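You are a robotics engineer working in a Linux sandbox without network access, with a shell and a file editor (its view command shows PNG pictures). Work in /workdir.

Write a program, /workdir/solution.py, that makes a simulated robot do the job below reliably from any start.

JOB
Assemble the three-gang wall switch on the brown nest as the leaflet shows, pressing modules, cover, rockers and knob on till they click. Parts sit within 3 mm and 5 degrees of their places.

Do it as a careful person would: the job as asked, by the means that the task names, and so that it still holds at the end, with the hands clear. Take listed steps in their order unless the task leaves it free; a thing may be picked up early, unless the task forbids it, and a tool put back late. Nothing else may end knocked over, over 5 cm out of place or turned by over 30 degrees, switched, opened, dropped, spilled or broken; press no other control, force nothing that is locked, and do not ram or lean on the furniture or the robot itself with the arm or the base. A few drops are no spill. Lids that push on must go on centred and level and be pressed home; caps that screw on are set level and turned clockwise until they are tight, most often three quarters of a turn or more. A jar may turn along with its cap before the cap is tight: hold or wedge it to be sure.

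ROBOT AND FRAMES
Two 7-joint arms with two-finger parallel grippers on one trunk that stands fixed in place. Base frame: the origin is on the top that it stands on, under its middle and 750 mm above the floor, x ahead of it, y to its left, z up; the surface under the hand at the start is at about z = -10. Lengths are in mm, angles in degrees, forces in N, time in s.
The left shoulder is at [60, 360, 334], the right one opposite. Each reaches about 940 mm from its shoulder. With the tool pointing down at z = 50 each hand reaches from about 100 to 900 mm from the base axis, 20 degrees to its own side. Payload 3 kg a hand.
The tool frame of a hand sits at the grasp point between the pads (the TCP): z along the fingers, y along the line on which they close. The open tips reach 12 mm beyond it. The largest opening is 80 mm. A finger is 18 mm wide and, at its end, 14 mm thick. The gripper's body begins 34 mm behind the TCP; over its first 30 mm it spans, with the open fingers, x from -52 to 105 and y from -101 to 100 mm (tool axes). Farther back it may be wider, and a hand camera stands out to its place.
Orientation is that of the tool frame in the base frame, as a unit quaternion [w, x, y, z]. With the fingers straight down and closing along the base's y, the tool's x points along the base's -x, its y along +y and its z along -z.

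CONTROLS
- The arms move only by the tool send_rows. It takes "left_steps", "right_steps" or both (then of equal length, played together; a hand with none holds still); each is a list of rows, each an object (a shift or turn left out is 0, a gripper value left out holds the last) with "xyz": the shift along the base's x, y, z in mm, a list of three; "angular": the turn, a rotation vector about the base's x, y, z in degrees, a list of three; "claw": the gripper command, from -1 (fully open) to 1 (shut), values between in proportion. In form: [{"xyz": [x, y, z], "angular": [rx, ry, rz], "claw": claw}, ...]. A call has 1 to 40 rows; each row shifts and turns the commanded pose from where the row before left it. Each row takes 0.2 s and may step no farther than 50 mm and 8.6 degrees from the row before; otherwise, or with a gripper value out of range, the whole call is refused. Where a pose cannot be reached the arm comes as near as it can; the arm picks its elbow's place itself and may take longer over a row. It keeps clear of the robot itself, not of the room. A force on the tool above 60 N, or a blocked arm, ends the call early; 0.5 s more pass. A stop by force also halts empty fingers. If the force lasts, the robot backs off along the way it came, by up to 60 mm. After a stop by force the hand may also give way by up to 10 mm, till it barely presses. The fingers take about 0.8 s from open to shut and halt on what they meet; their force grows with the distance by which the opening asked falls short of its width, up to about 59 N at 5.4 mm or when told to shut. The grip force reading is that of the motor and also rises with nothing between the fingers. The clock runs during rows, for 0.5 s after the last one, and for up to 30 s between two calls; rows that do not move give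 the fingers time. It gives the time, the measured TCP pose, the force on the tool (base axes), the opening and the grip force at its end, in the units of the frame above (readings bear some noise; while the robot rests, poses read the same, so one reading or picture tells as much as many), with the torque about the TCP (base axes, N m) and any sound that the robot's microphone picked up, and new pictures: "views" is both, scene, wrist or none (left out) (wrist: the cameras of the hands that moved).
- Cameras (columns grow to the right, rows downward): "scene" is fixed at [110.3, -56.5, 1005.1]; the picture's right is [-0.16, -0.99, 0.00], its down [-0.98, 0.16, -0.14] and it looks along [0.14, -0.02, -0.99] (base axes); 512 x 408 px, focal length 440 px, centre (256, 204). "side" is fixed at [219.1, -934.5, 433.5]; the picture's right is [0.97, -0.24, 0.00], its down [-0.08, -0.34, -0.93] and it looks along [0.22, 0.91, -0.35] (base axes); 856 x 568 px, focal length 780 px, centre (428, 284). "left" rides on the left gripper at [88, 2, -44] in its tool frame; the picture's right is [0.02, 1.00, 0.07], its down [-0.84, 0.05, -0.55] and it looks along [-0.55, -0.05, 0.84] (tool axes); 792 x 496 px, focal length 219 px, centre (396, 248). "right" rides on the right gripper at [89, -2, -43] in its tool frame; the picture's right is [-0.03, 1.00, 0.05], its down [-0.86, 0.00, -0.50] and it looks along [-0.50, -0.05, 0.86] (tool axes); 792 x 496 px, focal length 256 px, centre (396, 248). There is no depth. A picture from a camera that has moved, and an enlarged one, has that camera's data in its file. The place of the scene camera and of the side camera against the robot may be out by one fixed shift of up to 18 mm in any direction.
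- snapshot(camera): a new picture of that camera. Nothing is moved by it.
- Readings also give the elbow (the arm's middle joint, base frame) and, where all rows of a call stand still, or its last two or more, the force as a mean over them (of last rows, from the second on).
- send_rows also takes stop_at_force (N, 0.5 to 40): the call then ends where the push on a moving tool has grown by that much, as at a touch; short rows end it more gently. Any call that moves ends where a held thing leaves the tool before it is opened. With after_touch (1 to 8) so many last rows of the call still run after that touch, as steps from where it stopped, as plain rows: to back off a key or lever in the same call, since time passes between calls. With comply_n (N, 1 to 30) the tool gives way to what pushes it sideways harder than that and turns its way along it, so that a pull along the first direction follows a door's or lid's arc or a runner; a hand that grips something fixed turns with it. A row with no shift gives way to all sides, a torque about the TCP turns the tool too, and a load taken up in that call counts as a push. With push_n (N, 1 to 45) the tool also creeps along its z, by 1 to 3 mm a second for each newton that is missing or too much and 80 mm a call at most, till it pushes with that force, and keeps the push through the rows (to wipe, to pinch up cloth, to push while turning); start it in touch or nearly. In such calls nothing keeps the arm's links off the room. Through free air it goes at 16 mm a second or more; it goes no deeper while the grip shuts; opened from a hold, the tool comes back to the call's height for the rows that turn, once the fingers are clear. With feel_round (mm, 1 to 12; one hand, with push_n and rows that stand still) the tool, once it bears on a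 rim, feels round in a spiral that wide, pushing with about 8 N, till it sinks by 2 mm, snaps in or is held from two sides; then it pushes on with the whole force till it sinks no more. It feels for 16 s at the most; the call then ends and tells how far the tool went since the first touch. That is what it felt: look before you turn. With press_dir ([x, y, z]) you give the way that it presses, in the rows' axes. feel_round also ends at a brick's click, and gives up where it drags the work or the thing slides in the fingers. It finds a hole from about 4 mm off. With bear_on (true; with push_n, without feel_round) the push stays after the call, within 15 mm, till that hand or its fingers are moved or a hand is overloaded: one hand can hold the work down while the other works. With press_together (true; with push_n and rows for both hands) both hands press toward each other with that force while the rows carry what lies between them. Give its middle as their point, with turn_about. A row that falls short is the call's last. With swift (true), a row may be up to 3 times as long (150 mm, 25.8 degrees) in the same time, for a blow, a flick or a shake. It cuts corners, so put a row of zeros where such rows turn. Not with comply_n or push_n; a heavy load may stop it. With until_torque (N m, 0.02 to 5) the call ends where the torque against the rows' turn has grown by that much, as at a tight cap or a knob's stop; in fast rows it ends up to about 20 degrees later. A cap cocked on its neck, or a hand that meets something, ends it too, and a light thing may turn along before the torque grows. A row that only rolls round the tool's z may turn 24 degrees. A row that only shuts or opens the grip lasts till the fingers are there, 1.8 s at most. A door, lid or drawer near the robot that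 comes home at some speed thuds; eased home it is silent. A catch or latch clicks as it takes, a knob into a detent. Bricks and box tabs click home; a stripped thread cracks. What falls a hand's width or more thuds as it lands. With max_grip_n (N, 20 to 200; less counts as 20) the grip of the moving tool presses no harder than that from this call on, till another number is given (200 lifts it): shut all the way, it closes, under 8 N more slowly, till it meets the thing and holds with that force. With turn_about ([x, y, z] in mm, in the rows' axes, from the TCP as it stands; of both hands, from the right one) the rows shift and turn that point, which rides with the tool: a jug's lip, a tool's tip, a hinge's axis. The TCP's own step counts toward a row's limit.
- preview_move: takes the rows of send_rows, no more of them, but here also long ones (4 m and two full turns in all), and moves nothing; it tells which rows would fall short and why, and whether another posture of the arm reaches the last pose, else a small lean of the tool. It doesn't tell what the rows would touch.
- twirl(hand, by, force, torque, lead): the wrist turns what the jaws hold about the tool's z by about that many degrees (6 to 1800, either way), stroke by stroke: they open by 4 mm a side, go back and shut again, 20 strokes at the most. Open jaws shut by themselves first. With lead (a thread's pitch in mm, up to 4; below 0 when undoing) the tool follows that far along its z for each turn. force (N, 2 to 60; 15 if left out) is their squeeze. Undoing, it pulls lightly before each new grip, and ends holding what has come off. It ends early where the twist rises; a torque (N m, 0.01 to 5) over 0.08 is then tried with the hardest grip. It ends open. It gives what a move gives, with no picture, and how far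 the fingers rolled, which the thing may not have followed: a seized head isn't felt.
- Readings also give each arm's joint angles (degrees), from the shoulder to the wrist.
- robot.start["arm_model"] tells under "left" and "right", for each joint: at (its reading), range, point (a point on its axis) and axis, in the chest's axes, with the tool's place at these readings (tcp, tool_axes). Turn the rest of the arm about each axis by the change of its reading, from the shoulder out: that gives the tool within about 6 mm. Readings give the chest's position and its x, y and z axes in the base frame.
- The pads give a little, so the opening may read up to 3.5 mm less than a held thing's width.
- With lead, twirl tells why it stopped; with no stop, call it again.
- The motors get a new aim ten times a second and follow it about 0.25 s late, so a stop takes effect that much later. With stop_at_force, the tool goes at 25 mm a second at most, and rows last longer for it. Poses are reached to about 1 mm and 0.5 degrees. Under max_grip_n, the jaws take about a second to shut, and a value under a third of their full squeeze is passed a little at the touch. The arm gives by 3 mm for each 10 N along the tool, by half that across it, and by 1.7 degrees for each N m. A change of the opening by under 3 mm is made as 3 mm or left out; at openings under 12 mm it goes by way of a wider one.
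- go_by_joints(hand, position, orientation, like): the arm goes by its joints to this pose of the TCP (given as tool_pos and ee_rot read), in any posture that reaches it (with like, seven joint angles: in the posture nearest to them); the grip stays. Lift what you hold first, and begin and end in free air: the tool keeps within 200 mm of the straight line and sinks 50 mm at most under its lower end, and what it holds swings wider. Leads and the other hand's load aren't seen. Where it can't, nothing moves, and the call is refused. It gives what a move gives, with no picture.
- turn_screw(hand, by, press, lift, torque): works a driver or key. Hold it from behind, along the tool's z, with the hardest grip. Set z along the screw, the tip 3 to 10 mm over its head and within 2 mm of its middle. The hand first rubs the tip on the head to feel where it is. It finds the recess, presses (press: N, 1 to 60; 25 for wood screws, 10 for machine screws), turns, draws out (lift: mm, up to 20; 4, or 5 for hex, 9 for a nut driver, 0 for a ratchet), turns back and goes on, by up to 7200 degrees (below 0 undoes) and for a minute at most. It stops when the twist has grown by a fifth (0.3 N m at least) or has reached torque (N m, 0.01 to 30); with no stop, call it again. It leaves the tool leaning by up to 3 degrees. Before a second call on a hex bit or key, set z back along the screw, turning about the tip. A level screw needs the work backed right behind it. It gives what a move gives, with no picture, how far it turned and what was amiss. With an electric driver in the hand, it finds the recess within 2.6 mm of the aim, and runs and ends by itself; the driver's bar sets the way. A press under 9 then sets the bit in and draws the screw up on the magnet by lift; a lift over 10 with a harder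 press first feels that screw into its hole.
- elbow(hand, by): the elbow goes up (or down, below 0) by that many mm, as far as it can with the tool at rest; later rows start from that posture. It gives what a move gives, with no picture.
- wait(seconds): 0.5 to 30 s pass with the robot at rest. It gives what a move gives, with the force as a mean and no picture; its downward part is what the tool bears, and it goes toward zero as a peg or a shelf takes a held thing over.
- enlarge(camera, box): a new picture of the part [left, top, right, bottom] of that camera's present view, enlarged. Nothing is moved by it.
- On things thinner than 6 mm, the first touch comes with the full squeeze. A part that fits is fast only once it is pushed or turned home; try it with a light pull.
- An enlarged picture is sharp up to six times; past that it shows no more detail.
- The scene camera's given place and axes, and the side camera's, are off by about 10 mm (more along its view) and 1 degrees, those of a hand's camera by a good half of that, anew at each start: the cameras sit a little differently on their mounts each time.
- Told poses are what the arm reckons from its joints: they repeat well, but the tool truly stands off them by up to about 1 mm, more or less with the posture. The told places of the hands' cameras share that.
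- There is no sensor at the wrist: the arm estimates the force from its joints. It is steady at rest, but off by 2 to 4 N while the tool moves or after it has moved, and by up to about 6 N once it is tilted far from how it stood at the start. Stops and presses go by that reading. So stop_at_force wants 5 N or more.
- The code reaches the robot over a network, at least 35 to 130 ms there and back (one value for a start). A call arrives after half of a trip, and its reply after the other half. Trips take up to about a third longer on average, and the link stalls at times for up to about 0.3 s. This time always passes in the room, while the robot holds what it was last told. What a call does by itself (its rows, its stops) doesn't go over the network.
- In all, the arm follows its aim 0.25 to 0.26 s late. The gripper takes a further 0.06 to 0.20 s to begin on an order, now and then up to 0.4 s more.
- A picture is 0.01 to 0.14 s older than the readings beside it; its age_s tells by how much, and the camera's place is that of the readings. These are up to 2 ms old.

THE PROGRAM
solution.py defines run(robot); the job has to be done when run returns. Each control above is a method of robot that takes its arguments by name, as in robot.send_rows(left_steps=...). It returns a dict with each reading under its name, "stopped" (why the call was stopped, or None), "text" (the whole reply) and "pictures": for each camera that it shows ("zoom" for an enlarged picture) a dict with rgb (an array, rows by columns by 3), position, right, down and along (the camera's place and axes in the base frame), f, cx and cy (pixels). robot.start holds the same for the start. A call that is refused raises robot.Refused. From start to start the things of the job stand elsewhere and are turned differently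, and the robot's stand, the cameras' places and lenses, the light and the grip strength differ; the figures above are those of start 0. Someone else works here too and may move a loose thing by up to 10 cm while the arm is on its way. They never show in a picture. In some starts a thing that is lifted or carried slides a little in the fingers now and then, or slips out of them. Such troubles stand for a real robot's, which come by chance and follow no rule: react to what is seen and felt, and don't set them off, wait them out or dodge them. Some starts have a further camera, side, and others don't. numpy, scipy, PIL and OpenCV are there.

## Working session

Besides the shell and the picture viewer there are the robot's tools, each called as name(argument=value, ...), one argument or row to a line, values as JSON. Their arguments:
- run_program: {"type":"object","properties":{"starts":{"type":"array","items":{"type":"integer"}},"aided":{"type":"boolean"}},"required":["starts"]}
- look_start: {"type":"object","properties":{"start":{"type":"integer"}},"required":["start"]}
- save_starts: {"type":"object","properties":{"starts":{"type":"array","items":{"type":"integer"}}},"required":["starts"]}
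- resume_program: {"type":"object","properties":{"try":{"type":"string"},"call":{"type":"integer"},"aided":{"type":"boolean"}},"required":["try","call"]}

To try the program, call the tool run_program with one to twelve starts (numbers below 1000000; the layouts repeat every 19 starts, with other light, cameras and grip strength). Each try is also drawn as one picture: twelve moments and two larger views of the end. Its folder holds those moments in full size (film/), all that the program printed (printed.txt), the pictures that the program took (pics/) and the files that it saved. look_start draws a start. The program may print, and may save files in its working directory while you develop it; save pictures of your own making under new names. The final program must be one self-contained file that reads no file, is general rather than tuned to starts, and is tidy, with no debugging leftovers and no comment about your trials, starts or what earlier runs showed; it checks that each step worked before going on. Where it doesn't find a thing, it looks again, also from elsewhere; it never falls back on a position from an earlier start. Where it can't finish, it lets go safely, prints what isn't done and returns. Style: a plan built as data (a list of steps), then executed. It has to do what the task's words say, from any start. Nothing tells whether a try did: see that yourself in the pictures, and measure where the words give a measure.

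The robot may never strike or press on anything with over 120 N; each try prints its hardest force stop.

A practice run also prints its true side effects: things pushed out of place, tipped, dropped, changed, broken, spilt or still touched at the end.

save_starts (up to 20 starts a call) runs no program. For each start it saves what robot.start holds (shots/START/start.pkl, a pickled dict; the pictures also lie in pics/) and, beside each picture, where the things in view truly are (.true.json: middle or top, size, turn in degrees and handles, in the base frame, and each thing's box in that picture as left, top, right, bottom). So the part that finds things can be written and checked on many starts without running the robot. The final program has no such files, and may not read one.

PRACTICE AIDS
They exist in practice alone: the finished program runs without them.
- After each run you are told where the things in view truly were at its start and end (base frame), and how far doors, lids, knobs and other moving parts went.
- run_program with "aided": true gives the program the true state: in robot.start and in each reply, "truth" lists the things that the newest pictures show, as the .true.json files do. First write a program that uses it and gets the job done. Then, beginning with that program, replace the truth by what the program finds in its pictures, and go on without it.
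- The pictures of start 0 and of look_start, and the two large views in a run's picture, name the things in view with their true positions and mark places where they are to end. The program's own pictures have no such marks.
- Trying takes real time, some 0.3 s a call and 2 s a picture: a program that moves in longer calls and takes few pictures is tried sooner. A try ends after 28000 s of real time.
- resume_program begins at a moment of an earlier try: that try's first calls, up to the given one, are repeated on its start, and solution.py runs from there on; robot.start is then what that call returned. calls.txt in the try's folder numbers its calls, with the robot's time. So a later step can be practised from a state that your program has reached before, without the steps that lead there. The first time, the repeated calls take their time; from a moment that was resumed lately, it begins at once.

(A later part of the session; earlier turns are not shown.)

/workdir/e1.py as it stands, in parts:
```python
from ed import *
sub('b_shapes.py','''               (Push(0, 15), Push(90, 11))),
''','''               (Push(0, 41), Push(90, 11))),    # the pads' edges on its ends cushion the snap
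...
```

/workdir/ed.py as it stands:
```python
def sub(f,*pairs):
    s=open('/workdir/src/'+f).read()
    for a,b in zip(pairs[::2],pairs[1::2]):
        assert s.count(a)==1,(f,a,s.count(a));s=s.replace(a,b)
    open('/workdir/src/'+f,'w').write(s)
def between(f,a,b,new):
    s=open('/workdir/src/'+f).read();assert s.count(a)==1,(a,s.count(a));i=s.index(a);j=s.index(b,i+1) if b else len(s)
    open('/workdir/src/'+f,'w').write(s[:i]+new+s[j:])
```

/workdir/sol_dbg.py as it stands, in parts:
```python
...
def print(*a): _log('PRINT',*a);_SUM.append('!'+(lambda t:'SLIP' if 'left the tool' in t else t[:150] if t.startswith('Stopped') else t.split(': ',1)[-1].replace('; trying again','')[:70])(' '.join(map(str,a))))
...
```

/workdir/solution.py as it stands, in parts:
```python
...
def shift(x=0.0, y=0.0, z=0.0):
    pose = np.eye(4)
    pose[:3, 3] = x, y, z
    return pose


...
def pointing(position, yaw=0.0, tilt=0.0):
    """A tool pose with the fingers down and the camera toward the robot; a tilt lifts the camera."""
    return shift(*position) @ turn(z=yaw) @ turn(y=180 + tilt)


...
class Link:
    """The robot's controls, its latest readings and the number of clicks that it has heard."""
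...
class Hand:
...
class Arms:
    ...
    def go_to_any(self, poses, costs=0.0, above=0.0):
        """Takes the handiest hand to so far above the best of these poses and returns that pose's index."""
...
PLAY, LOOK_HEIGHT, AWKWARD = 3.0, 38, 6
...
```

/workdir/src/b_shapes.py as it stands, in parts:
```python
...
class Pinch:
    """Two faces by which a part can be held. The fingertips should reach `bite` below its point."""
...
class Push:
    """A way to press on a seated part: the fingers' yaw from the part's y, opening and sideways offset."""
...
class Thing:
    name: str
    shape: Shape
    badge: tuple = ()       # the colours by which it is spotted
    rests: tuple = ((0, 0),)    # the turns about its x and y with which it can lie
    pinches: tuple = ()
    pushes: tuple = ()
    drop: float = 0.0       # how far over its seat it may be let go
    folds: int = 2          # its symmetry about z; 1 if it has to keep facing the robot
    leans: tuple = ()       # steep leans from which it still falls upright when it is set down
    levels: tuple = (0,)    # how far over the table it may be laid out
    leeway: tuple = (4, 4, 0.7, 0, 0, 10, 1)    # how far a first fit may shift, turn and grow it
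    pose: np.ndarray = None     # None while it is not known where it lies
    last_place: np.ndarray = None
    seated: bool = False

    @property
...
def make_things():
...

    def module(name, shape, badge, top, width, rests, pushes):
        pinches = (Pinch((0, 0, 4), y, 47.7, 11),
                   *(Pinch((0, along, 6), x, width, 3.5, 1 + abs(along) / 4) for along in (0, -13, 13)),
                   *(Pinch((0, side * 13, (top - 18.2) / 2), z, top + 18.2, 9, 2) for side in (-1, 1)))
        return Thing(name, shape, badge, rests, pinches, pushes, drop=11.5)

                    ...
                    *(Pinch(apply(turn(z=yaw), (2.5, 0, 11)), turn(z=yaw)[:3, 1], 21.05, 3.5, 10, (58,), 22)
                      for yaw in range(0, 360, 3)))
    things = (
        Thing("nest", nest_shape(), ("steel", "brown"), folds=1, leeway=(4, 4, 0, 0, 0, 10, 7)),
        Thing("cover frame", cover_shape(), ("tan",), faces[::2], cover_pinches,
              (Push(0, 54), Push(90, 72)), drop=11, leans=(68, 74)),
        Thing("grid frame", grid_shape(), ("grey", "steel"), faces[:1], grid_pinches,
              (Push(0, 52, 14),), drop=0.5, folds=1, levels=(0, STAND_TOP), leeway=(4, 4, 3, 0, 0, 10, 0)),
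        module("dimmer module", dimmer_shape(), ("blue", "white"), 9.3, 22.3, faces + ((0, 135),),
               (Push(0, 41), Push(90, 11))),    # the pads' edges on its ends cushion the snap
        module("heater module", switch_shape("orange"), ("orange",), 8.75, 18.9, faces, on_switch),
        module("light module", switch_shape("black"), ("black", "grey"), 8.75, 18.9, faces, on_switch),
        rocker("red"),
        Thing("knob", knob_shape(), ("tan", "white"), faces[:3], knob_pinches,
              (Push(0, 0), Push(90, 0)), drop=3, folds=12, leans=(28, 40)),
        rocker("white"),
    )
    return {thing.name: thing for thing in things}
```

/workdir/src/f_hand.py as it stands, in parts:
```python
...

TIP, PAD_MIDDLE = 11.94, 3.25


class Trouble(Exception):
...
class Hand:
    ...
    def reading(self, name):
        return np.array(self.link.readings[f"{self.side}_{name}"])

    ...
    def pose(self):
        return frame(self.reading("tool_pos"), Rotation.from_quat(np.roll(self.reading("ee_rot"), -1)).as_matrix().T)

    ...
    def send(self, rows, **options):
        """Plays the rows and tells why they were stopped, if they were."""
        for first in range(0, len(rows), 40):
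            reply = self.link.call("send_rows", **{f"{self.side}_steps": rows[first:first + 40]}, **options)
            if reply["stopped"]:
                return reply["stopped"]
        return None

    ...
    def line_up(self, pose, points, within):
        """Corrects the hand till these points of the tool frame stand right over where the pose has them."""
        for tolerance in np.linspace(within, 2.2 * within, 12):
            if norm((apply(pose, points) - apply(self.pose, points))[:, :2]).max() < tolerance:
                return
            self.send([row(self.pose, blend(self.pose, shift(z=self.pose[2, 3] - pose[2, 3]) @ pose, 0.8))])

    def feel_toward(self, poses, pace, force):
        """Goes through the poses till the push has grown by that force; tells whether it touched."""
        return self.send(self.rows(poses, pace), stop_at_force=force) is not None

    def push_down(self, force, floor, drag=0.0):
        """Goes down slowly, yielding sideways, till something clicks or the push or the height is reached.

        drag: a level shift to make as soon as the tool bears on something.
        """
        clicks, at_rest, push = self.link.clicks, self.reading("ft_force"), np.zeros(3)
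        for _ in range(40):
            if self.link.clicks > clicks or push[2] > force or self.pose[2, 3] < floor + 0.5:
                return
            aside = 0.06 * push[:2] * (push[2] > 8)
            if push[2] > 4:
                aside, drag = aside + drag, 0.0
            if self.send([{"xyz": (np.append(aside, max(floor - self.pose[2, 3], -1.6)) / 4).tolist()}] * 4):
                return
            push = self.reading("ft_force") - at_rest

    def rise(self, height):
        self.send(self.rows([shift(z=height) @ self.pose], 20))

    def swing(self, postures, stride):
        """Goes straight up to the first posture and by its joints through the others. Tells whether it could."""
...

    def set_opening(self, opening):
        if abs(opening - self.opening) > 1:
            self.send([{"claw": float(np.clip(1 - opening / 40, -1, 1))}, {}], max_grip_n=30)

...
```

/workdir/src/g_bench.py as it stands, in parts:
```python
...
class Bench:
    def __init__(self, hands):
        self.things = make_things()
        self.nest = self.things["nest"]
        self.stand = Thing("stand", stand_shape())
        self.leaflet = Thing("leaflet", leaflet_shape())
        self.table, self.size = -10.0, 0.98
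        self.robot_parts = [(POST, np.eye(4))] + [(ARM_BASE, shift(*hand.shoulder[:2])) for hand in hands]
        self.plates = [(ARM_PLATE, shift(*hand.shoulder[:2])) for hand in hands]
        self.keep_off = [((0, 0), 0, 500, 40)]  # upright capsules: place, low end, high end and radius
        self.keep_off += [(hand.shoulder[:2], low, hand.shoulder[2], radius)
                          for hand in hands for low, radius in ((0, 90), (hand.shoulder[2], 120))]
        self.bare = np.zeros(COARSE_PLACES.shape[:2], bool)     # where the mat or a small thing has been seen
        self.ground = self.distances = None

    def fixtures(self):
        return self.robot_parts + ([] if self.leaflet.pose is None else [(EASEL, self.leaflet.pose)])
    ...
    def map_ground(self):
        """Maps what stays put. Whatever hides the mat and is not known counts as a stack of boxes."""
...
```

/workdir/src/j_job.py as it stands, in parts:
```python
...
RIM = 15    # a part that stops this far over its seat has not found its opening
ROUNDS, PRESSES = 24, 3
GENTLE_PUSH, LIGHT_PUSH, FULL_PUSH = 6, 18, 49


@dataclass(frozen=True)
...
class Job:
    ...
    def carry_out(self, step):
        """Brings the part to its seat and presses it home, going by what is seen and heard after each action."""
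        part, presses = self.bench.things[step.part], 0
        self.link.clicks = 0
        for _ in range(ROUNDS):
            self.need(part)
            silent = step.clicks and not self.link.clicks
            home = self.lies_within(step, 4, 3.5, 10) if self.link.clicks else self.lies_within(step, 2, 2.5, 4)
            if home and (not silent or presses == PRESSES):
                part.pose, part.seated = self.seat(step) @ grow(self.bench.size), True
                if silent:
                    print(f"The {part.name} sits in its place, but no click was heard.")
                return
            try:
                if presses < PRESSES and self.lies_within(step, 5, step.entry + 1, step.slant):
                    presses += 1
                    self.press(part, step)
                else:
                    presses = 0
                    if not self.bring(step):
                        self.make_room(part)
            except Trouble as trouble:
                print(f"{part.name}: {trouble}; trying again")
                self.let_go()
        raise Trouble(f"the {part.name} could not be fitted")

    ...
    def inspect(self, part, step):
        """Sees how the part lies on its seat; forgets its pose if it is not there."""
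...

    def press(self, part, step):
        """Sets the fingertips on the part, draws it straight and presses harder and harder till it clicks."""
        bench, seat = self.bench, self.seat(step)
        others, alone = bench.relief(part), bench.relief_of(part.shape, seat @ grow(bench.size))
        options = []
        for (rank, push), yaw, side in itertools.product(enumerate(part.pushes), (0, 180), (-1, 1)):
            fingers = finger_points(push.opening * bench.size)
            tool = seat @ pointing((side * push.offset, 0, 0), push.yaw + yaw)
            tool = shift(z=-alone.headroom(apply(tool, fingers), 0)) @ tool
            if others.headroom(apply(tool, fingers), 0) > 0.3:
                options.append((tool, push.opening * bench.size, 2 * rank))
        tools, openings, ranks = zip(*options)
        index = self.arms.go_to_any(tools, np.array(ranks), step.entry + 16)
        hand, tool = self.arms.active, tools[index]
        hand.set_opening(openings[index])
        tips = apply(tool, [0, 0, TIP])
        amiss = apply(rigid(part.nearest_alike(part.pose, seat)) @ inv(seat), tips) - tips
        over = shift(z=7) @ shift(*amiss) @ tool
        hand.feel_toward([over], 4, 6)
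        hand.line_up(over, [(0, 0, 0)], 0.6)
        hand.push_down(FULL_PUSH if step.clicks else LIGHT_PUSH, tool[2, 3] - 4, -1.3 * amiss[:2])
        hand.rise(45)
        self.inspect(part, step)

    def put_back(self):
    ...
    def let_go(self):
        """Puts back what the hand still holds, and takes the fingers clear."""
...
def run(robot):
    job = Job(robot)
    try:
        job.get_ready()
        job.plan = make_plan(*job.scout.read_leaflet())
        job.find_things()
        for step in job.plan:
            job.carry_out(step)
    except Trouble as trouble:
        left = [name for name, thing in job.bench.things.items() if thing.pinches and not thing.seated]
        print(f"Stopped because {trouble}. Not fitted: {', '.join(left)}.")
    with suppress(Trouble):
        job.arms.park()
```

```bash
cd /workdir && python3 - <<'E'
from ed import *
between('f_hand.py','    def push_down(self','    def rise(self','''    def push_down(self, force, floor, drag=0.0):
        """Goes down slowly, yielding sideways, till something clicks or the push or the height is reached.

        It then eases off, so that the arm does not spring down when the fingers open.
        drag: a level shift to make as soon as the tool bears on something.
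        """
        clicks, at_rest, push = self.link.clicks, self.reading("ft_force"), np.zeros(3)
        stopped = None
        for _ in range(40):
            if stopped or self.link.clicks > clicks or push[2] > force or self.pose[2, 3] < floor + 0.5:
                break
            aside = 0.06 * push[:2] * (push[2] > 8)
            if push[2] > 4:
                aside, drag = aside + drag, 0.0
            stopped = self.send([{"xyz": (np.append(aside, max(floor - self.pose[2, 3], -1.6)) / 4).tolist()}] * 4)
            push = self.reading("ft_force") - at_rest
        if push[2] > 10:
            self.rise(ARM_GIVE * (push[2] - 4))

''')
sub('f_hand.py','TIP, PAD_MIDDLE = 11.94, 3.25\n','TIP, PAD_MIDDLE = 11.94, 3.25\nARM_GIVE = 0.3  # mm for each newton\n',
'''    def set_opening(self, opening):''','''    def set_opening(self, opening, squeeze=30):''','max_grip_n=30','max_grip_n=squeeze')
sub('g_bench.py','        self.ground = self.distances = None\n','        self.ground = self.distances = None\n        self.map_ground()\n')
sub('b_shapes.py','''    pushes: tuple = ()
''','''    pushes: tuple = ()
    head: Pinch = None      # where it is held to be pressed home, if it falls far as it snaps
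''','''    def module(name, shape, badge, top, width, rests, pushes):''','''    def module(name, shape, badge, head, rests, pushes):
        width, length, top = head''',
'''pinches, pushes, drop=11.5)''','''pinches, pushes, Pinch((0, 0, top), y, length, 3.5), drop=11.5)''',
'''("blue", "white"), 9.3, 22.3, faces + ((0, 135),),
               (Push(0, 41), Push(90, 11))),    # the pads' edges on its ends cushion the snap''','''("blue", "white"), (22.3, 47.8, 9.3), faces + ((0, 135),),
               (Push(0, 15), Push(90, 11))),''',
'("orange",), 8.75, 18.9, faces','("orange",), (18.9, 39.95, 8.75), faces','"grey"), 8.75, 18.9, faces','"grey"), (18.9, 39.95, 8.75), faces')
sub('j_job.py','''ROUNDS, PRESSES = 24, 3
GENTLE_PUSH, LIGHT_PUSH, FULL_PUSH = 6, 18, 49
''','''ROUNDS, PRESSES = 24, 3
GENTLE_PUSH, FIRST_PUSH, LIGHT_PUSH, FULL_PUSH = 6, 10, 18, 49
SQUEEZES = (34, 45, 56)     # on a module's head, from press to press
''',
'''                    presses += 1
                    self.press(part, step)
''','''                    presses += 1
                    self.press(part, step, SQUEEZES[presses - 1])
''',
'    def press(self, part, step):','    def press(self, part, step, squeeze):',
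'''        hand.push_down(FULL_PUSH if step.clicks else LIGHT_PUSH, tool[2, 3] - 4, -1.3 * amiss[:2])
        hand.rise(45)
        self.inspect(part, step)
''','''        force, clicks = FIRST_PUSH if part.head else FULL_PUSH if step.clicks else LIGHT_PUSH, self.link.clicks
        hand.push_down(force, tool[2, 3] - 4, -1.3 * amiss[:2])
        if part.head and self.link.clicks == clicks:
            self.press_by_head(part.head, seat, hand.pose[2, 3] - tool[2, 3], squeeze)
        self.arms.active.rise(45)
        self.inspect(part, step)

    def press_by_head(self, head, seat, proud, squeeze):
        """Takes a module that stands so far proud of its seat between the pads and presses it home.

        The hand falls with the module when that snaps; the pads then slide on it and take up the blow.
        """
        size = self.bench.size
        opening, pivot = head.width * size + 2 * PLAY, np.multiply(head.point, size) - [0, 0, head.bite]
        attitudes = np.array(list(itertools.product((0, 180), (0, 12, -12, 24))))
        tools = [seat @ pointing(pivot + [0, 0, abs(tilt) / 16], yaw, tilt) @ shift(z=-TIP) for yaw, tilt in attitudes]
        self.arms.active.rise(15)
        tool = tools[self.arms.go_to_any(tools, np.abs(attitudes[:, 1]) / 6, proud + 18)]
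        hand = self.arms.active
        hand.set_opening(opening)
        hand.line_up(tool, [(0, 0, 0)], 0.6)
        if hand.feel_toward([shift(z=proud) @ tool], 3, 7):
            return
        hand.line_up(tool, [(0, 0, 0)], 0.6)
        hand.set_opening(0, squeeze)
        hand.push_down(FULL_PUSH, tool[2, 3] - 3)
        hand.set_opening(opening)
''',
'''        print(f"Stopped because {trouble}. Not fitted: {', '.join(left)}.")
''','''        print(f"Stopped because {trouble}. Not fitted: {', '.join(left)}.")
        with suppress(Trouble):
            job.let_go()
''')
E
awk 'length>120' src/*.py; grep -n "map_ground" src/*.py; sh mk.sh; python3 -m pyflakes solution.py 2>&1 | head -5
```

```text
src/g_bench.py:52:        self.map_ground()
src/g_bench.py:69:    def map_ground(self):
src/i_scout.py:110:        self.bench.map_ground()
src/i_scout.py:226:                self.bench.map_ground()
python3.13: No module named pyflakes
```

run_program(
  starts=[361007,342002,95010,33,21,52],
)

```text
start 361007: the program ran to its end; ended at 929 s after 693 calls; force stops 0; side effects: none; picture: runs/083_start361007/film.png
truly, at the start (base frame, mm): grid frame middle [284.0, 61.0, 13.0], turned -96.0 degrees; light switch module middle [420.0, -28.0, 9.0], turned 10.0 degrees; dimmer module middle [332.0, -298.0, 9.0], turned -157.0 degrees; heater switch module middle [220.0, -386.0, 9.0], turned -112.0 degrees; cover frame middle [416.0, 76.0, 4.0], turned -65.0 degrees; white rocker middle [239.0, -259.0, 3.0], turned -86.0 degrees; red rocker middle [296.0, -445.0, 3.0], turned 115.0 degrees; dimmer knob middle [151.0, -204.0, 5.0], turned 14.0 degrees; switch leaflet middle [615.0, -136.0, 140.0], turned -94.0 degrees; boxed wall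 switch middle [564.0, -558.0, 91.0], turned -145.0 degrees; boxed wall switch middle [565.0, -559.0, 54.0], turned -148.0 degrees; boxed wall switch middle [566.0, -561.0, 17.0], turned -151.0 degrees
truly, at the end (base frame, mm): grid frame middle [326.0, -114.0, 34.0], turned -96.0 degrees; light switch module middle [328.0, -92.0, 32.0], turned 84.0 degrees; dimmer module middle [326.0, -114.0, 37.0], turned 84.0 degrees; heater switch module middle [323.0, -136.0, 33.0], turned -96.0 degrees; cover frame middle [326.0, -114.0, 38.0], turned -96.0 degrees; white rocker middle [328.0, -92.0, 45.0], turned -96.0 degrees; red rocker middle [323.0, -136.0, 46.0], turned -96.0 degrees; dimmer knob middle [326.0, -114.0, 53.0], turned 26.0 degrees; boxed wall switch middle [564.0, -558.0, 91.0], turned -145.0 degrees
ldh wkr table -1.2 size 0.959 grid:R dimm:R snap28 heat:R~ heat:L nogo !there is no way to carry it heat:R nogo !there is no way to carry it heat:R snap21 ligh:R snap32 cove:R snap11 red :R snap4 nogox2 whit:L snap18 nogox3 knob:L snap39 345MB | 747 s

start 342002: the program ran to its end; ended at 833 s after 698 calls; force stops 0; side effects: none; picture: runs/083_start342002/film.png
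truly, at the start (base frame, mm): grid frame middle [235.0, 166.0, 7.0], turned -95.0 degrees; light switch module middle [464.0, -96.0, 4.0], turned -48.0 degrees; dimmer module middle [440.0, -320.0, 4.0], turned 154.0 degrees; heater switch module middle [383.0, -50.0, 4.0], turned 165.0 degrees; cover frame middle [375.0, 156.0, -2.0], turned 9.0 degrees; white rocker middle [220.0, -210.0, -3.0], turned 159.0 degrees; red rocker middle [160.0, -57.0, -3.0], turned 92.0 degrees; dimmer knob middle [204.0, -92.0, 0.0], turned 69.0 degrees; boxed wall switch middle [650.0, -406.0, 88.0], turned -41.0 degrees; switch leaflet middle [601.0, 22.0, 117.0], turned -87.0 degrees; boxed wall switch middle [651.0, -405.0, 50.0], turned -44.0 degrees; switch bench bin middle [533.0, 394.0, 23.0], turned -43.0 degrees; boxed wall switch middle [652.0, -403.0, 12.0], turned -47.0 degrees; strip leaflet middle [932.0, 72.0, 117.0], turned 89.0 degrees
truly, at the end (base frame, mm): grid frame middle [304.0, 5.0, 28.0], turned -88.0 degrees; light switch module middle [303.0, 28.0, 26.0], turned 93.0 degrees; dimmer module middle [304.0, 5.0, 32.0], turned 93.0 degrees; heater switch module middle [305.0, -17.0, 26.0], turned -87.0 degrees; cover frame middle [304.0, 5.0, 32.0], turned 92.0 degrees; white rocker middle [303.0, 28.0, 40.0], turned 93.0 degrees; red rocker middle [305.0, -17.0, 40.0], turned 92.0 degrees; dimmer knob middle [304.0, 5.0, 48.0], turned 78.0 degrees
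ldh wkr table -6.6 size 0.958 grid:R dimm:R snap24 heat:L snap34 ligh:L~ !SLIP ligh:R snap17 cove:R !SLIP cove:R snap30 red :L !SLIP red :L snap18 whit:L snap26 knob:L snap5 348MB | 725 s

start 95010: the program ran to its end; ended at 984 s after 754 calls; force stops 0; side effects: none; picture: runs/083_start95010/film.png
truly, at the start (base frame, mm): grid frame middle [261.0, 87.0, 8.0], turned -92.0 degrees; heater switch module middle [406.0, -258.0, 4.0], turned -28.0 degrees; dimmer module middle [288.0, -179.0, 4.0], turned 41.0 degrees; light switch module middle [241.0, -71.0, 4.0], turned 96.0 degrees; cover frame middle [168.0, 20.0, -1.0], turned -130.0 degrees; white rocker middle [366.0, -421.0, -2.0], turned 62.0 degrees; red rocker middle [290.0, -350.0, -2.0], turned -8.0 degrees; dimmer knob middle [121.0, -151.0, 0.0], turned -142.0 degrees; switch leaflet middle [568.0, -142.0, 132.0], turned -96.0 degrees; boxed wall switch middle [642.0, -512.0, 90.0], turned -148.0 degrees; boxed wall switch middle [643.0, -514.0, 51.0], turned -151.0 degrees; boxed wall switch middle [644.0, -515.0, 13.0], turned -154.0 degrees; switch bench bin middle [600.0, 278.0, 24.0], turned -89.0 degrees
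truly, at the end (base frame, mm): grid frame middle [313.0, -85.0, 29.0], turned -92.0 degrees; heater switch module middle [315.0, -63.0, 27.0], turned 88.0 degrees; dimmer module middle [314.0, -85.0, 32.0], turned 88.0 degrees; light switch module middle [313.0, -107.0, 27.0], turned -93.0 degrees; cover frame middle [313.0, -85.0, 33.0], turned -92.0 degrees; white rocker middle [315.0, -63.0, 40.0], turned 88.0 degrees; red rocker middle [313.0, -107.0, 40.0], turned -93.0 degrees; dimmer knob middle [314.0, -85.0, 48.0], turned -145.0 degrees
hdl wkr table -6.2 size 0.964 grid:R dimm:R~ dimm:R snap35 ligh:R~ ligh:L snap30 heat:R snap30 cove:R snap12 red :L snap21 whit:R snap26 knob:L snap30 352MB | 865 s

start 33: the program ran to its end; ended at 906 s after 486 calls; force stops 0; side effects: none; picture: runs/083_start33/film.png
truly, at the start (base frame, mm): grid frame middle [252.0, -121.0, 13.0], turned -96.0 degrees; light switch module middle [212.0, -237.0, 9.0], turned -31.0 degrees; dimmer module middle [365.0, -656.0, 9.0], turned -161.0 degrees; heater switch module middle [151.0, -248.0, 9.0], turned -72.0 degrees; cover frame middle [113.0, -145.0, 4.0], turned 3.0 degrees; white rocker middle [117.0, -494.0, 3.0], turned -118.0 degrees; red rocker middle [162.0, -645.0, 3.0], turned -83.0 degrees; dimmer knob middle [159.0, -398.0, 5.0], turned 67.0 degrees; switch bench bin middle [614.0, 93.0, 28.0], turned -73.0 degrees; boxed wall switch middle [528.0, -678.0, 97.0], turned -120.0 degrees; switch leaflet middle [440.0, -354.0, 128.0], turned -105.0 degrees; boxed wall switch middle [530.0, -679.0, 58.0], turned -123.0 degrees; boxed wall switch middle [531.0, -680.0, 18.0], turned -126.0 degrees
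truly, at the end (base frame, mm): grid frame middle [294.0, -297.0, 34.0], turned -96.0 degrees; light switch module middle [212.0, -237.0, 9.0], turned -31.0 degrees; dimmer module middle [433.0, -613.0, 9.0], turned -171.0 degrees; heater switch module middle [151.0, -248.0, 9.0], turned -72.0 degrees; cover frame middle [113.0, -145.0, 4.0], turned 3.0 degrees; white rocker middle [117.0, -494.0, 3.0], turned -118.0 degrees; red rocker middle [162.0, -645.0, 3.0], turned -83.0 degrees; dimmer knob middle [159.0, -398.0, 5.0], turned 67.0 degrees; boxed wall switch middle [528.0, -678.0, 97.0], turned -120.0 degrees; boxed wall switch middle [530.0, -679.0, 58.0], turned -123.0 degrees; switch leaflet middle [440.0, -354.0, 128.0], turned -105.0 degrees
ldh wkr table -1.4 size 0.967 grid:L !it is not where it was !no hand can grip it where it liesx23 !Stopped because the dimmer module could not be fitted. Not fitted: cover frame, dimmer module, heater module, light module, red rocker, knob, white ro 348MB | 990 s

start 21: the program ran to its end; ended at 854 s after 695 calls; force stops 2, the hardest at 86 N; side effects: none; picture: runs/083_start21/film.png
truly, at the start (base frame, mm): grid frame middle [235.0, 166.0, 7.0], turned -95.0 degrees; light switch module middle [464.0, -96.0, 4.0], turned -48.0 degrees; dimmer module middle [440.0, -320.0, 4.0], turned 154.0 degrees; heater switch module middle [383.0, -50.0, 4.0], turned 165.0 degrees; cover frame middle [375.0, 156.0, -2.0], turned 9.0 degrees; white rocker middle [220.0, -210.0, -3.0], turned 159.0 degrees; red rocker middle [160.0, -57.0, -3.0], turned 92.0 degrees; dimmer knob middle [204.0, -92.0, 0.0], turned 69.0 degrees; boxed wall switch middle [650.0, -406.0, 88.0], turned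 -41.0 degrees; boxed wall switch middle [651.0, -405.0, 50.0], turned -44.0 degrees; boxed wall switch middle [652.0, -403.0, 12.0], turned -47.0 degrees; switch leaflet middle [601.0, 22.0, 117.0], turned -87.0 degrees; switch bench bin middle [533.0, 394.0, 23.0], turned -43.0 degrees; strip bench bin middle [874.0, -354.0, 23.0], turned 71.0 degrees
truly, at the end (base frame, mm): grid frame middle [304.0, 5.0, 28.0], turned -88.0 degrees; light switch module middle [303.0, 27.0, 26.0], turned 92.0 degrees; dimmer module middle [304.0, 5.0, 31.0], turned 92.0 degrees; heater switch module middle [305.0, -17.0, 26.0], turned -88.0 degrees; cover frame middle [304.0, 5.0, 32.0], turned 92.0 degrees; white rocker middle [303.0, 27.0, 40.0], turned 92.0 degrees; red rocker middle [305.0, -17.0, 40.0], turned 93.0 degrees; dimmer knob middle [304.0, 5.0, 47.0], turned 62.0 degrees
ldh wkr table -7.1 size 0.961 grid:R dimm:R snap41 !it is not where it was heat:L~ heat:L snap32 ligh:L~ ligh:R snap37 cove:R snap33 red :L snap4 whit:L snap2 knob:L snap34 350MB | 754 s

start 52: the program ran to its end; ended at 1408 s after 1068 calls; force stops 0; side effects: none; picture: runs/083_start52/film.png
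truly, at the start (base frame, mm): grid frame middle [252.0, -121.0, 13.0], turned -96.0 degrees; light switch module middle [212.0, -237.0, 9.0], turned -31.0 degrees; dimmer module middle [365.0, -656.0, 9.0], turned -161.0 degrees; heater switch module middle [151.0, -248.0, 9.0], turned -72.0 degrees; cover frame middle [113.0, -145.0, 4.0], turned 3.0 degrees; white rocker middle [117.0, -494.0, 3.0], turned -118.0 degrees; red rocker middle [162.0, -645.0, 3.0], turned -83.0 degrees; dimmer knob middle [159.0, -398.0, 5.0], turned 67.0 degrees; switch bench bin middle [614.0, 93.0, 28.0], turned -73.0 degrees; switch bench bin middle [632.0, 299.0, 28.0], turned -96.0 degrees
truly, at the end (base frame, mm): grid frame middle [293.0, -296.0, 34.0], turned -96.0 degrees; light switch module middle [296.0, -274.0, 32.0], turned 84.0 degrees; dimmer module middle [294.0, -296.0, 37.0], turned 84.0 degrees; heater switch module middle [291.0, -318.0, 32.0], turned -96.0 degrees; cover frame middle [293.0, -296.0, 38.0], turned 84.0 degrees; white rocker middle [296.0, -274.0, 45.0], turned 84.0 degrees; red rocker middle [291.0, -318.0, 45.0], turned -96.0 degrees; dimmer knob middle [294.0, -296.0, 53.0], turned 80.0 degrees; boxed wall switch middle [528.0, -678.0, 97.0], turned -120.0 degrees; boxed wall switch middle [530.0, -679.0, 58.0], turned -123.0 degrees; switch leaflet middle [440.0, -354.0, 128.0], turned -105.0 degrees
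ldh wkr table -2.0 size 0.968 grid:L dimm:R~x2 dimm:L snap24 nogo heat:L~x2 heat:L snap11 ligh:L~ ligh:R~ ligh:L snap16 cove:L snap32 red :R~ red :L snap28 whit:R~ whit:L snap31 knob:R !stopped in row 1 (right hand): the arm was blocked (arm near the robot noswing nogo knob:L snap7 342MB | 1145 s
```

```bash
cd /workdir && grep -n "STOP" -B5 -A1 runs/083_start21/debug.txt | grep -v "stop_at_force" | grep -B5 -A1 "limit" | cut -c1-220; echo; grep -n "blocked" -B7 -A4 runs/083_start52/debug.txt | cut -c1-330 | head -30; echo; grep -n "not where" -B22 -A14 runs/083_start33/debug.txt | cut -c1-170
```

```text
300- 308 350M     send r 4  t292 [304.8, 6.5, 52.4] F [-4.2, -5.1, 27.8] w 45.2   
301- 310 350M     send r 4  t293 [304.6, 6.7, 51.9] F [-3.9, -3.4, 30.4] w 45.2   
302- 312 350M     send r 4  t295 [304.6, 6.8, 51.4] F [-4.4, -4.7, 32.3] w 45.2   
303- 313 350M     send r 4  t296 [304.6, 6.7, 50.1] F [-4.7, -4.8, 36.1] w 45.2   
304- 315 350M     send r 4  t297 [304.6, 6.8, 49.9] F [-5.8, -6.3, 41.2] w 45.2   
305: 317 350M     send r 4  t299 [304.2, 6.2, 46.2] F [-0.8, -2.9, 2.2] w 45.2  snap STOP stopped in row 4 (right hand): the force on the tool passed its limit at 86 N (the readings are from after the stop); th
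306- 318 350M     send r 2  t300 [304.2, 6.2, 46.1] F [0.0, 0.1, -0.3] w 52.3   
--
545- 549 350M     send r 4  t587 [303.7, 28.6, 49.6] F [-5.3, -4.8, 24.6] w 37.4   
546- 551 350M     send r 4  t588 [303.7, 28.9, 49.1] F [-2.7, -3.5, 25.8] w 37.4   
547- 552 350M     send r 4  t590 [303.4, 29.1, 49.0] F [-2.6, -2.8, 27.9] w 37.4   
548- 554 350M     send r 4  t591 [303.6, 29.1, 48.3] F [-3.5, -3.7, 30.5] w 37.4   
549- 556 350M     send r 4  t592 [303.7, 29.1, 48.1] F [-7.0, -4.7, 36.6] w 37.4   
550: 557 350M     send r 4  t594 [303.8, 28.8, 44.5] F [-0.9, -1.4, 1.4] w 37.4  snap STOP stopped in row 4 (right hand): the force on the tool passed its limit at 64 N (the readings are from after the stop); th
551- 558 350M     send r 2  t595 [303.8, 28.7, 44.6] F [-0.2, 0.1, -0.3] w 44.5   

1065-1058 342M     send r 6  t1283 [177.0, -415.0, 111.0] F [0.5, 2.4, -4.3] w 18.7   
1066-1059 342M     go_b r 0  t1284 [218.9, -406.0, 111.2] F [0.3, 0.3, -2.4] w 18.7 q [ -7  -4  14 169 -24  66  -8]  
1067-1060 342M     go_b r 0  t1286 [264.6, -366.5, 117.0] F [-0.6, -1.2, -1.6] w 18.7 q [ -2  -6  31 170 -40  63 -13]  
1068-1060 342M   REFUSED go_by_joints was refused: it found no way there; nothing moved
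1069-1060 342M   REFUSED go_by_joints was refused: it found no way there; nothing moved
1070-1061 342M     send r 4  t1287 [282.6, -332.5, 121.6] F [-2.0, -1.5, -1.8] w 18.7   
1071-1061 342M   REFUSED go_by_joints was refused: it found no way there; nothing moved
1072:1062 342M     send r 4  t1288 [282.5, -332.6, 121.6] F [-3.0, -0.8, -1.6] w 18.7   STOP stopped in row 1 (right hand): the arm was blocked (arm near the robot's body); the commanded pose is now the measured o
1073:1062 342M PRINT knob: stopped in row 1 (right hand): the arm was blocked (arm near the robot's body); the commanded pose is now the measured one; trying again
1074-1063 342M     send r 1  t1288 [282.4, -332.2, 136.9] F [-2.6, -0.8, -1.5] w 18.7   
1075-1064 342M     send r 5  t1290 [282.3, -332.4, 136.7] F [-2.7, -0.8, -1.7] w 18.7   
1076-1065 342M     send r 2  t1291 [282.3, -332.4, 154.5] F [-1.2, 1.5, -1.7] w 18.7   
1077-1066 342M     go_b r 0  t1292 [237.5, -362.9, 118.8] F [-0.9, -1.0, -0.9] w 18.7 q [  6  -9  18 171 -26  63 -20]  

206- 228 348M     send l 4  t206 [293.7, -296.7, 44.4] F [0.4, 1.0, 0.7] w 22.7   
207- 228 348M     send l 2  t208 [293.6, -296.4, 43.9] F [0.8, 1.1, 0.3] w 28.6   
208- 229 348M     send l 2  t209 [293.4, -296.8, 74.0] F [0.8, 0.4, 0.2] w 28.6   
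209- 229 348M    fit#278 v59 grid frame q0.65 [ 0.4 -0.4 -0.2  0.   0.  -0.3  0. ]
210- 230 348M    fit#279 v59 grid frame q0.65 [ 0.4 -0.4 -0.1  0.   0.1 -0.3  0. ]
211- 230 348M    fit#280 v59 grid frame q0.65 [ 0.4 -0.4 -2.6  0.   0.1 -0.3  0. ]
212- 230 348M    fit#281 v59 grid frame q0.65 [ 0.4 -0.4 -0.5 -0.   0.  -0.2  0. ]
213- 230 348M    fit#282 v59 nest q0.58 [ 0.1 -0.5 -0.2  0.   0.   0.   0. ]
214- 230 348M DONE grid frame
215- 234 348M     go_b l 0  t214 [400.3, -204.3, 165.2] F [0.4, -1.0, 0.8] w 28.6 q [ 40  33  23  99 -23  54  75]  
216- 235 348M     go_b l 0  t215 [471.7, -80.2, 242.9] F [0.7, -0.2, 0.4] w 28.6 q [ 29  18  22 109 -22  60  72]  
217- 236 348M     go_b l 0  t217 [483.6, 191.4, 355.6] F [2.2, -0.6, 0.5] w 28.6 q [  6 -12  23 128 -19  74  66]  
218- 236 348M     go_b l 0  t219 [429.0, 473.7, 376.2] F [1.4, 1.2, -0.7] w 28.6 q [-26 -28  13 139  -8  74  28]  
219- 237 348M     go_b l 0  t221 [250.6, 619.7, 379.7] F [0.6, 0.1, -0.1] w 28.6 q [-56 -43   2 150   1  73 -10]  
220- 238 348M     send l 2  t223 [248.8, 620.2, 379.5] F [1.4, -0.9, -0.6] w 28.6   
221- 238 348M     go_b r 0  t225 [276.9, -694.2, 169.9] F [0.4, -1.3, 0.2] w 30.2 q [-81  -7  26 153  -1  38  47]  
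222- 239 348M     go_b r 0  t227 [367.1, -656.4, 70.5] F [-0.3, -0.5, -1.9] w 30.2 q [-112   28   57  155    3    3   99]  
223- 240 348M     send r 2  t228 [367.1, -656.0, 51.5] F [-1.0, -0.1, -0.8] w 30.2   
224- 240 348M MOVE dimmer module right DETOUR cost 23.0 w46 take [ 367.4 -656.3   13.9] yaw-161 tilt24 put [334.3 110.3  13.8] yaw-135 tilt24
225- 240 348M     send r 2  t229 [367.1, -656.0, 51.5] F [-1.0, 0.0, -0.6] w 52.4   
226- 241 348M LOGERR judge TypeError("unsupported operand type(s) for -: 'float' and 'NoneType'")
227- 241 348M LOGERR judge TypeError("unsupported operand type(s) for -: 'float' and 'NoneType'")
228: 241 348M PRINT dimmer module: it is not where it was; trying again
229- 242 348M     send r 2  t231 [367.1, -656.0, 51.4] F [-0.9, 0.0, -0.6] w 55.2   
230- 242 348M     send r 2  t232 [367.6, -656.4, 71.6] F [-0.2, 0.8, -1.9] w 55.2   
231- 243 348M     go_b r 0  t234 [401.0, -732.1, 163.0] F [1.2, -1.6, -0.5] w 55.2 q [-76  17  25 124   4  58  51]  
232- 244 348M     go_b r 0  t236 [409.1, -690.4, 443.0] F [1.8, -2.7, -0.1] w 55.2 q [-47   6   2  92   3 112   6]  
233- 245 348M     send r 10  t239 [409.6, -691.4, 163.1] F [1.3, -2.8, 2.4] w 55.2 q [-45  19   0 117   3  74   4]  
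234- 247 348M   judge recognise dimmer module v62 0.69 fit#286 q0.73 [ 432.7 -612.4    9.6] yaw9.2 tilt87.0 d [-0.  -1.   0.1]
235- 250 348M   judge recognise dimmer module v63 0.27 fit#292 q0.34 [ 476.4 -687.    44.1] yaw54.2 tilt0.0 d [-0.2  0.1 -0. ]
236- 258 348M   judge recognise dimmer module v63 0.57 fit#317 q0.68 [ 483.2 -690.    32.1] yaw52.8 tilt13.9 d [-1.8 -1.6 -1.3]
237- 263 348M   judge recognise dimmer module v64 0.16 fit#324 q0.25 [ 536.2 -626.    16.1] yaw-255.4 tilt0.0 d [-1.2 -0.  -0.1]
238- 270 348M   judge recognise dimmer module v64 0.31 fit#346 q0.51 [ 498.6 -659.8   37.8] yaw-198.1 tilt42.1 d [-0.3 -0.3  1. ]
239- 274 348M     go_b r 0  t261 [423.3, -673.2, 201.2] F [1.4, -0.9, 2.2] w 55.2 q [-17   5 -26 133  11  53  47]  
240- 275 348M     go_b r 0  t262 [422.4, -633.9, 205.0] F [-0.4, 0.2, 1.6] w 55.2 q [ 13 -10 -55 148  21  33  89]  
241- 275 348M     send r 2  t264 [423.6, -633.6, 205.5] F [-1.1, -1.6, 2.1] w 55.2   
242- 277 348M   judge recognise dimmer module v65 0.62 fit#355 q0.66 [ 433.5 -612.8    9.7] yaw9.2 tilt87.0 d [0.6 1.2 0.2]
```

View /workdir/runs/083_start33/film.png

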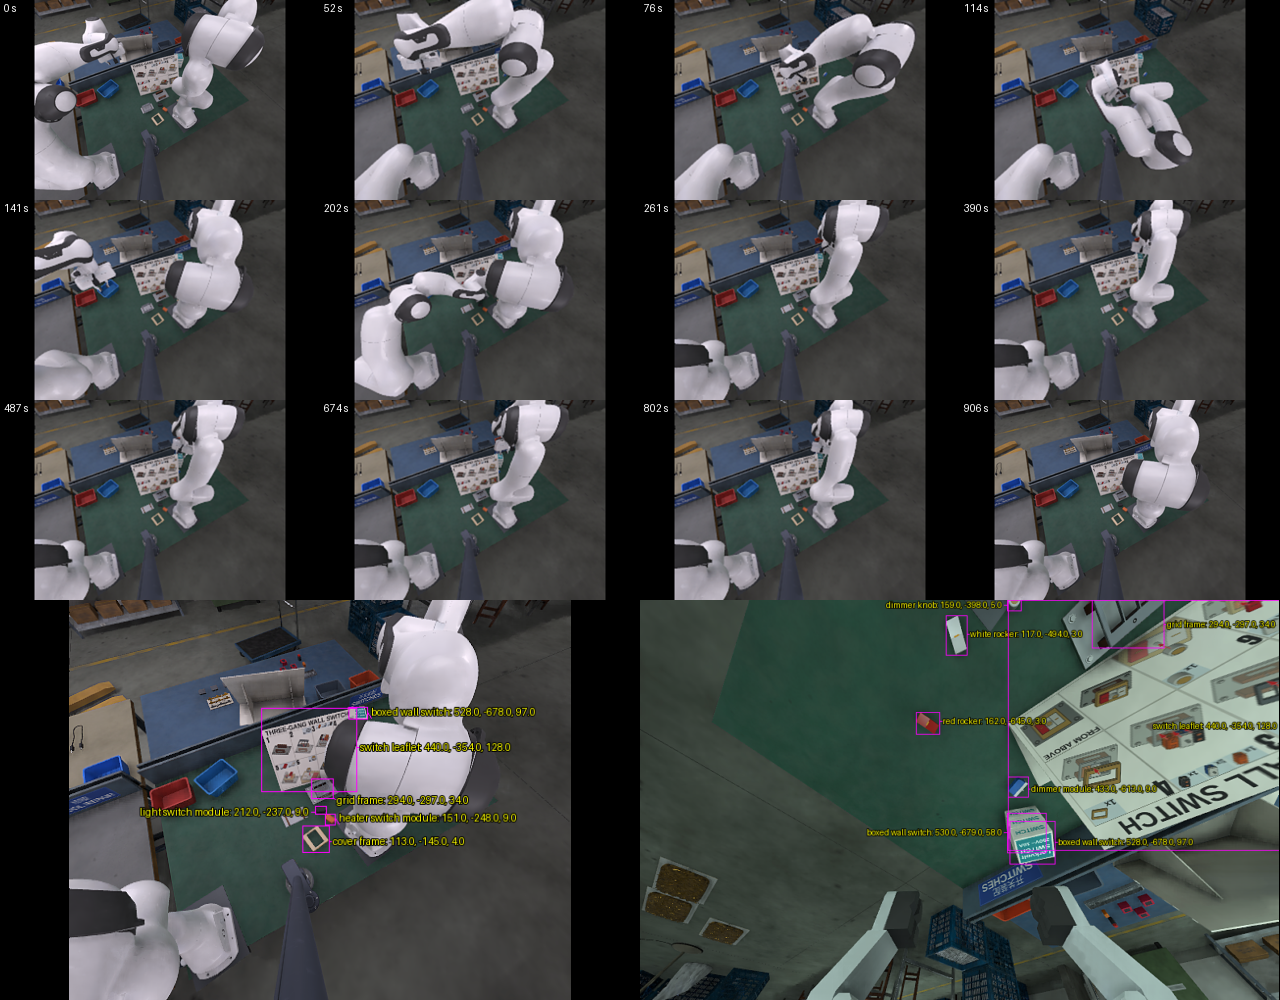

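```bash
cd /workdir && awk '$2>296 && $2<301' runs/083_start21/calls.txt; cat > z_snap.py <<'E'

def run(robot):
    robot.start['pictures']=robot.snapshot(camera='right')['pictures']
    link=Link(robot);h=Hand(link,'right');out=[]
    call=link.call
    def c(*a,**k):
        r=call(*a,**k);out.append((r['right_tool_pos'][2],r['right_ft_force'][2]))
        if r['stopped']: print(r['stopped'][:90])
        return r
    link.call=c;print(h.reading('finger_force'))
    h.set_opening(54);h.set_opening(0,20);print('w',h.opening,h.reading('finger_force'),h.pose[2,3]);out.clear()
    h.push_down(52,h.pose[2,3]-3.5);print(' '.join('%.1f/%.0f'%o for o in out));h.set_opening(54);h.rise(60)
E
cat src/*.py z_snap.py > solution.py; cat sim.py
```

```text
244 297.4 s send_rows
245 298.9 s send_rows
246 300.1 s send_rows
"""kinematic stand-in for planner tests"""
from dev import *
import json
NAMES={'grid frame':'grid frame','light switch module':'light module','dimmer module':'dimmer module','heater switch module':'heater module','cover frame':'cover frame','white rocker':'white rocker','red rocker':'red rocker','dimmer knob':'knob'}
def truth(s):
    T={}
    for f in glob.glob(f'/workdir/shots/{s}/pics/*true*'):
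        for t in json.load(open(f))['things'] or []: T[(t['name'],tuple(t['centre']))]=t
    return list(T.values())
class FakeRobot:
    class Refused(Exception): pass
    def __init__(s,start):
        s.start=start;s.r={k:v for k,v in start.items() if k!='pictures'};s.n=0
    def bind(s,hands): s.ch={h.side:h.chain for h in hands}
    def play(s,k):
        h='left' if 'left_steps' in k else 'right';T=toolpose(s.r,h);q=np.array([s.r[h+'_joint angles']],float);w=s.r[h+'_width'];worst=0
        for r in k[h+'_steps']:
            p=T[:3,3]+r.get('xyz',0);T=turn(*r.get('angular',(0,0,0)))@T;T[:3,3]=p
            if 'claw' in r: w=40*(1-r['claw'])
            n=s.ch[h].follow(q[0],T)
            if not n: worst=9
            else: q=n[0][None]
        return h,T,q[0],w,worst
    def preview_move(s,**k): s.n+=1;return dict(text='every row is in reach' if s.play(k)[4]<2 else 'no')
    def go_by_joints(s,hand,position,orientation,like):
        s.hops+=1;s.r.update({hand+'_tool_pos':position,hand+'_ee_rot':orientation,hand+'_joint angles':like});return dict(s.r,stopped=None)
    hops=0
    def send_rows(s,**k):
        h,T,q,w,_=s.play(k);s.r.update({h+'_tool_pos':T[:3,3].tolist(),h+'_ee_rot':np.roll(Rotation.from_matrix(T[:3,:3]).as_quat(),1).tolist(),h+'_joint angles':q.tolist(),h+'_width':w});return dict(s.r,stopped=None)
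def setup(n):
    st=pickle.load(open(f'/workdir/shots/{n}/start.pkl','rb'));rb=FakeRobot(st);job=Job(rb);rb.bind(job.arms.hands);b=job.bench
    T=truth(n);g={t['name']:t for t in T};gr=g['grid frame'];b.size=g['cover frame']['size'][0]/86;b.table=g['cover frame']['foot_top_z'][0]
    for k,v in NAMES.items():
        t=g[k];th=b.things[v];att=turn(z=t['yaw']+180)@turn(y=t['tilt'])@grow(b.size)
        th.pose=th.shape.resting(att,np.array(t['centre']),b.table+12*b.size*(v=='grid frame'));th.last_place=th.middle
    b.stand.pose=b.things['grid frame'].pose@shift(z=-12)
    b.nest.pose=shift(*gr['centre'][:2],b.table)@turn(z=gr['yaw'])@shift(171,61,0)@grow(b.size);b.nest.last_place=b.nest.middle
    lf=g['switch leaflet'];b.leaflet.pose=b.leaflet.shape.resting(turn(z=lf['yaw'])@grow(lf['size'][0]/420),np.array(lf['centre']),b.table+3)@shift(y=-20)
    b.bare[:]=True
    for t in T:
        if t['name'] in('boxed wall switch','switch bench bin'): 
            H=np.zeros(MAP_PLACES.shape[:2],np.float32);raise_map(H,Shape([box(*[(-x/2-8,x/2+8) for x in t['size'][:2]],(0,135))]),shift(*t['centre'][:2],b.table)@turn(z=t['yaw']));b.bare&=H[::4,::4]<1
    b.map_ground()
    for h in job.arms.hands: h.move(pointing(h.shoulder+[340,0,46],0,0),h.parking)
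    return job
def tp(T): c=coordinates(T);return '(%d,%d y%d t%d)'%(c[0],c[1],c[3],c[5])
def play(job,steps):
    b=job.bench;out=[]
    for step in steps:
        part=b.things[step.part];t0=time.time();o=[]
        for k in range(7):
            part=b.things[step.part];m=job.planner.next_move(part,job.seat(step),True)
            if m is None:
                o2=min((s for s in PLAN if not b.things[s.part].seated and s is not step),key=lambda s:norm(b.things[s.part].middle-part.middle),default=None)
                if o2: part=b.things[o2.part];m=job.planner.next_move(part,job.seat(o2),False);o.append('['+part.name[:3]+']')
                if m is None: o.append('FAIL');part=b.things[step.part];break
            m.hand.move(m.take);m.hand.set_opening(m.grip.width);job.load=Load(part,m.grip.hold,m.grip.width,rigid(part.pose));part.pose=None
            try: job.carry(m.goal)
            except Trouble as e: o.append('NOCARRY')
            o.append('%s%s%.0f'%(m.hand.side[0].upper(),'' if m.to_seat else '~',m.cost))
            if m.to_seat: break
            part.pose=job.planner.settled(part,m.goal);part.last_place=part.middle
        part.pose=job.seat(step)@grow(b.size);part.seated=True
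        out.append(step.part[:3]+':'+','.join(o)+('[%ds]'%(time.time()-t0) if time.time()-t0>6 else ''))
    return ' '.join(out)+' shun%d hops%d'%(sum(len(h.shunned) for h in job.arms.hands),job.link.robot.hops)
PLAN=make_plan(('light module','dimmer module','heater module'),('white rocker','knob','red rocker'))
def one(n): return '%d %s'%(n,play(setup(n),PLAN))
if __name__=='__main__':
    from multiprocessing import Pool
    for r in Pool(2).imap(one,[int(a) for a in sys.argv[1:]] or range(19)): print(r,flush=True)
```

resume_program(
  try="runs/083_start21",
  call=245,
)

```text
start 21: the program ran to its end; ended at 318 s after 15 calls; force stops 1, the hardest at 86 N; side effects: none; picture: runs/084_start21/film.png
truly, at the start (base frame, mm): grid frame middle [235.0, 166.0, 7.0], turned -95.0 degrees; light switch module middle [464.0, -96.0, 4.0], turned -48.0 degrees; dimmer module middle [440.0, -320.0, 4.0], turned 154.0 degrees; heater switch module middle [383.0, -50.0, 4.0], turned 165.0 degrees; cover frame middle [375.0, 156.0, -2.0], turned 9.0 degrees; white rocker middle [220.0, -210.0, -3.0], turned 159.0 degrees; red rocker middle [160.0, -57.0, -3.0], turned 92.0 degrees; dimmer knob middle [204.0, -92.0, 0.0], turned 69.0 degrees; boxed wall switch middle [650.0, -406.0, 88.0], turned -41.0 degrees; boxed wall switch middle [651.0, -405.0, 50.0], turned -44.0 degrees; boxed wall switch middle [652.0, -403.0, 12.0], turned -47.0 degrees; switch leaflet middle [601.0, 22.0, 117.0], turned -87.0 degrees; switch bench bin middle [533.0, 394.0, 23.0], turned -43.0 degrees; strip bench bin middle [874.0, -354.0, 23.0], turned 71.0 degrees
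truly, at the end (base frame, mm): grid frame middle [304.0, 5.0, 28.0], turned -88.0 degrees; light switch module middle [464.0, -96.0, 4.0], turned -48.0 degrees; dimmer module middle [305.0, 5.0, 32.0], turned 92.0 degrees; heater switch module middle [383.0, -50.0, 4.0], turned 165.0 degrees; cover frame middle [375.0, 156.0, -2.0], turned 9.0 degrees; white rocker middle [220.0, -210.0, -3.0], turned 159.0 degrees; red rocker middle [160.0, -57.0, -3.0], turned 92.0 degrees; dimmer knob middle [204.0, -92.0, 0.0], turned 69.0 degrees; switch leaflet middle [601.0, 22.0, 117.0], turned -87.0 degrees
31.2
w 45.6 17.6 46.0
45.9/5 45.9/7 45.8/14 45.7/14 45.5/21 44.8/22 44.5/25 44.4/28 42.6/28 42.5/10
```

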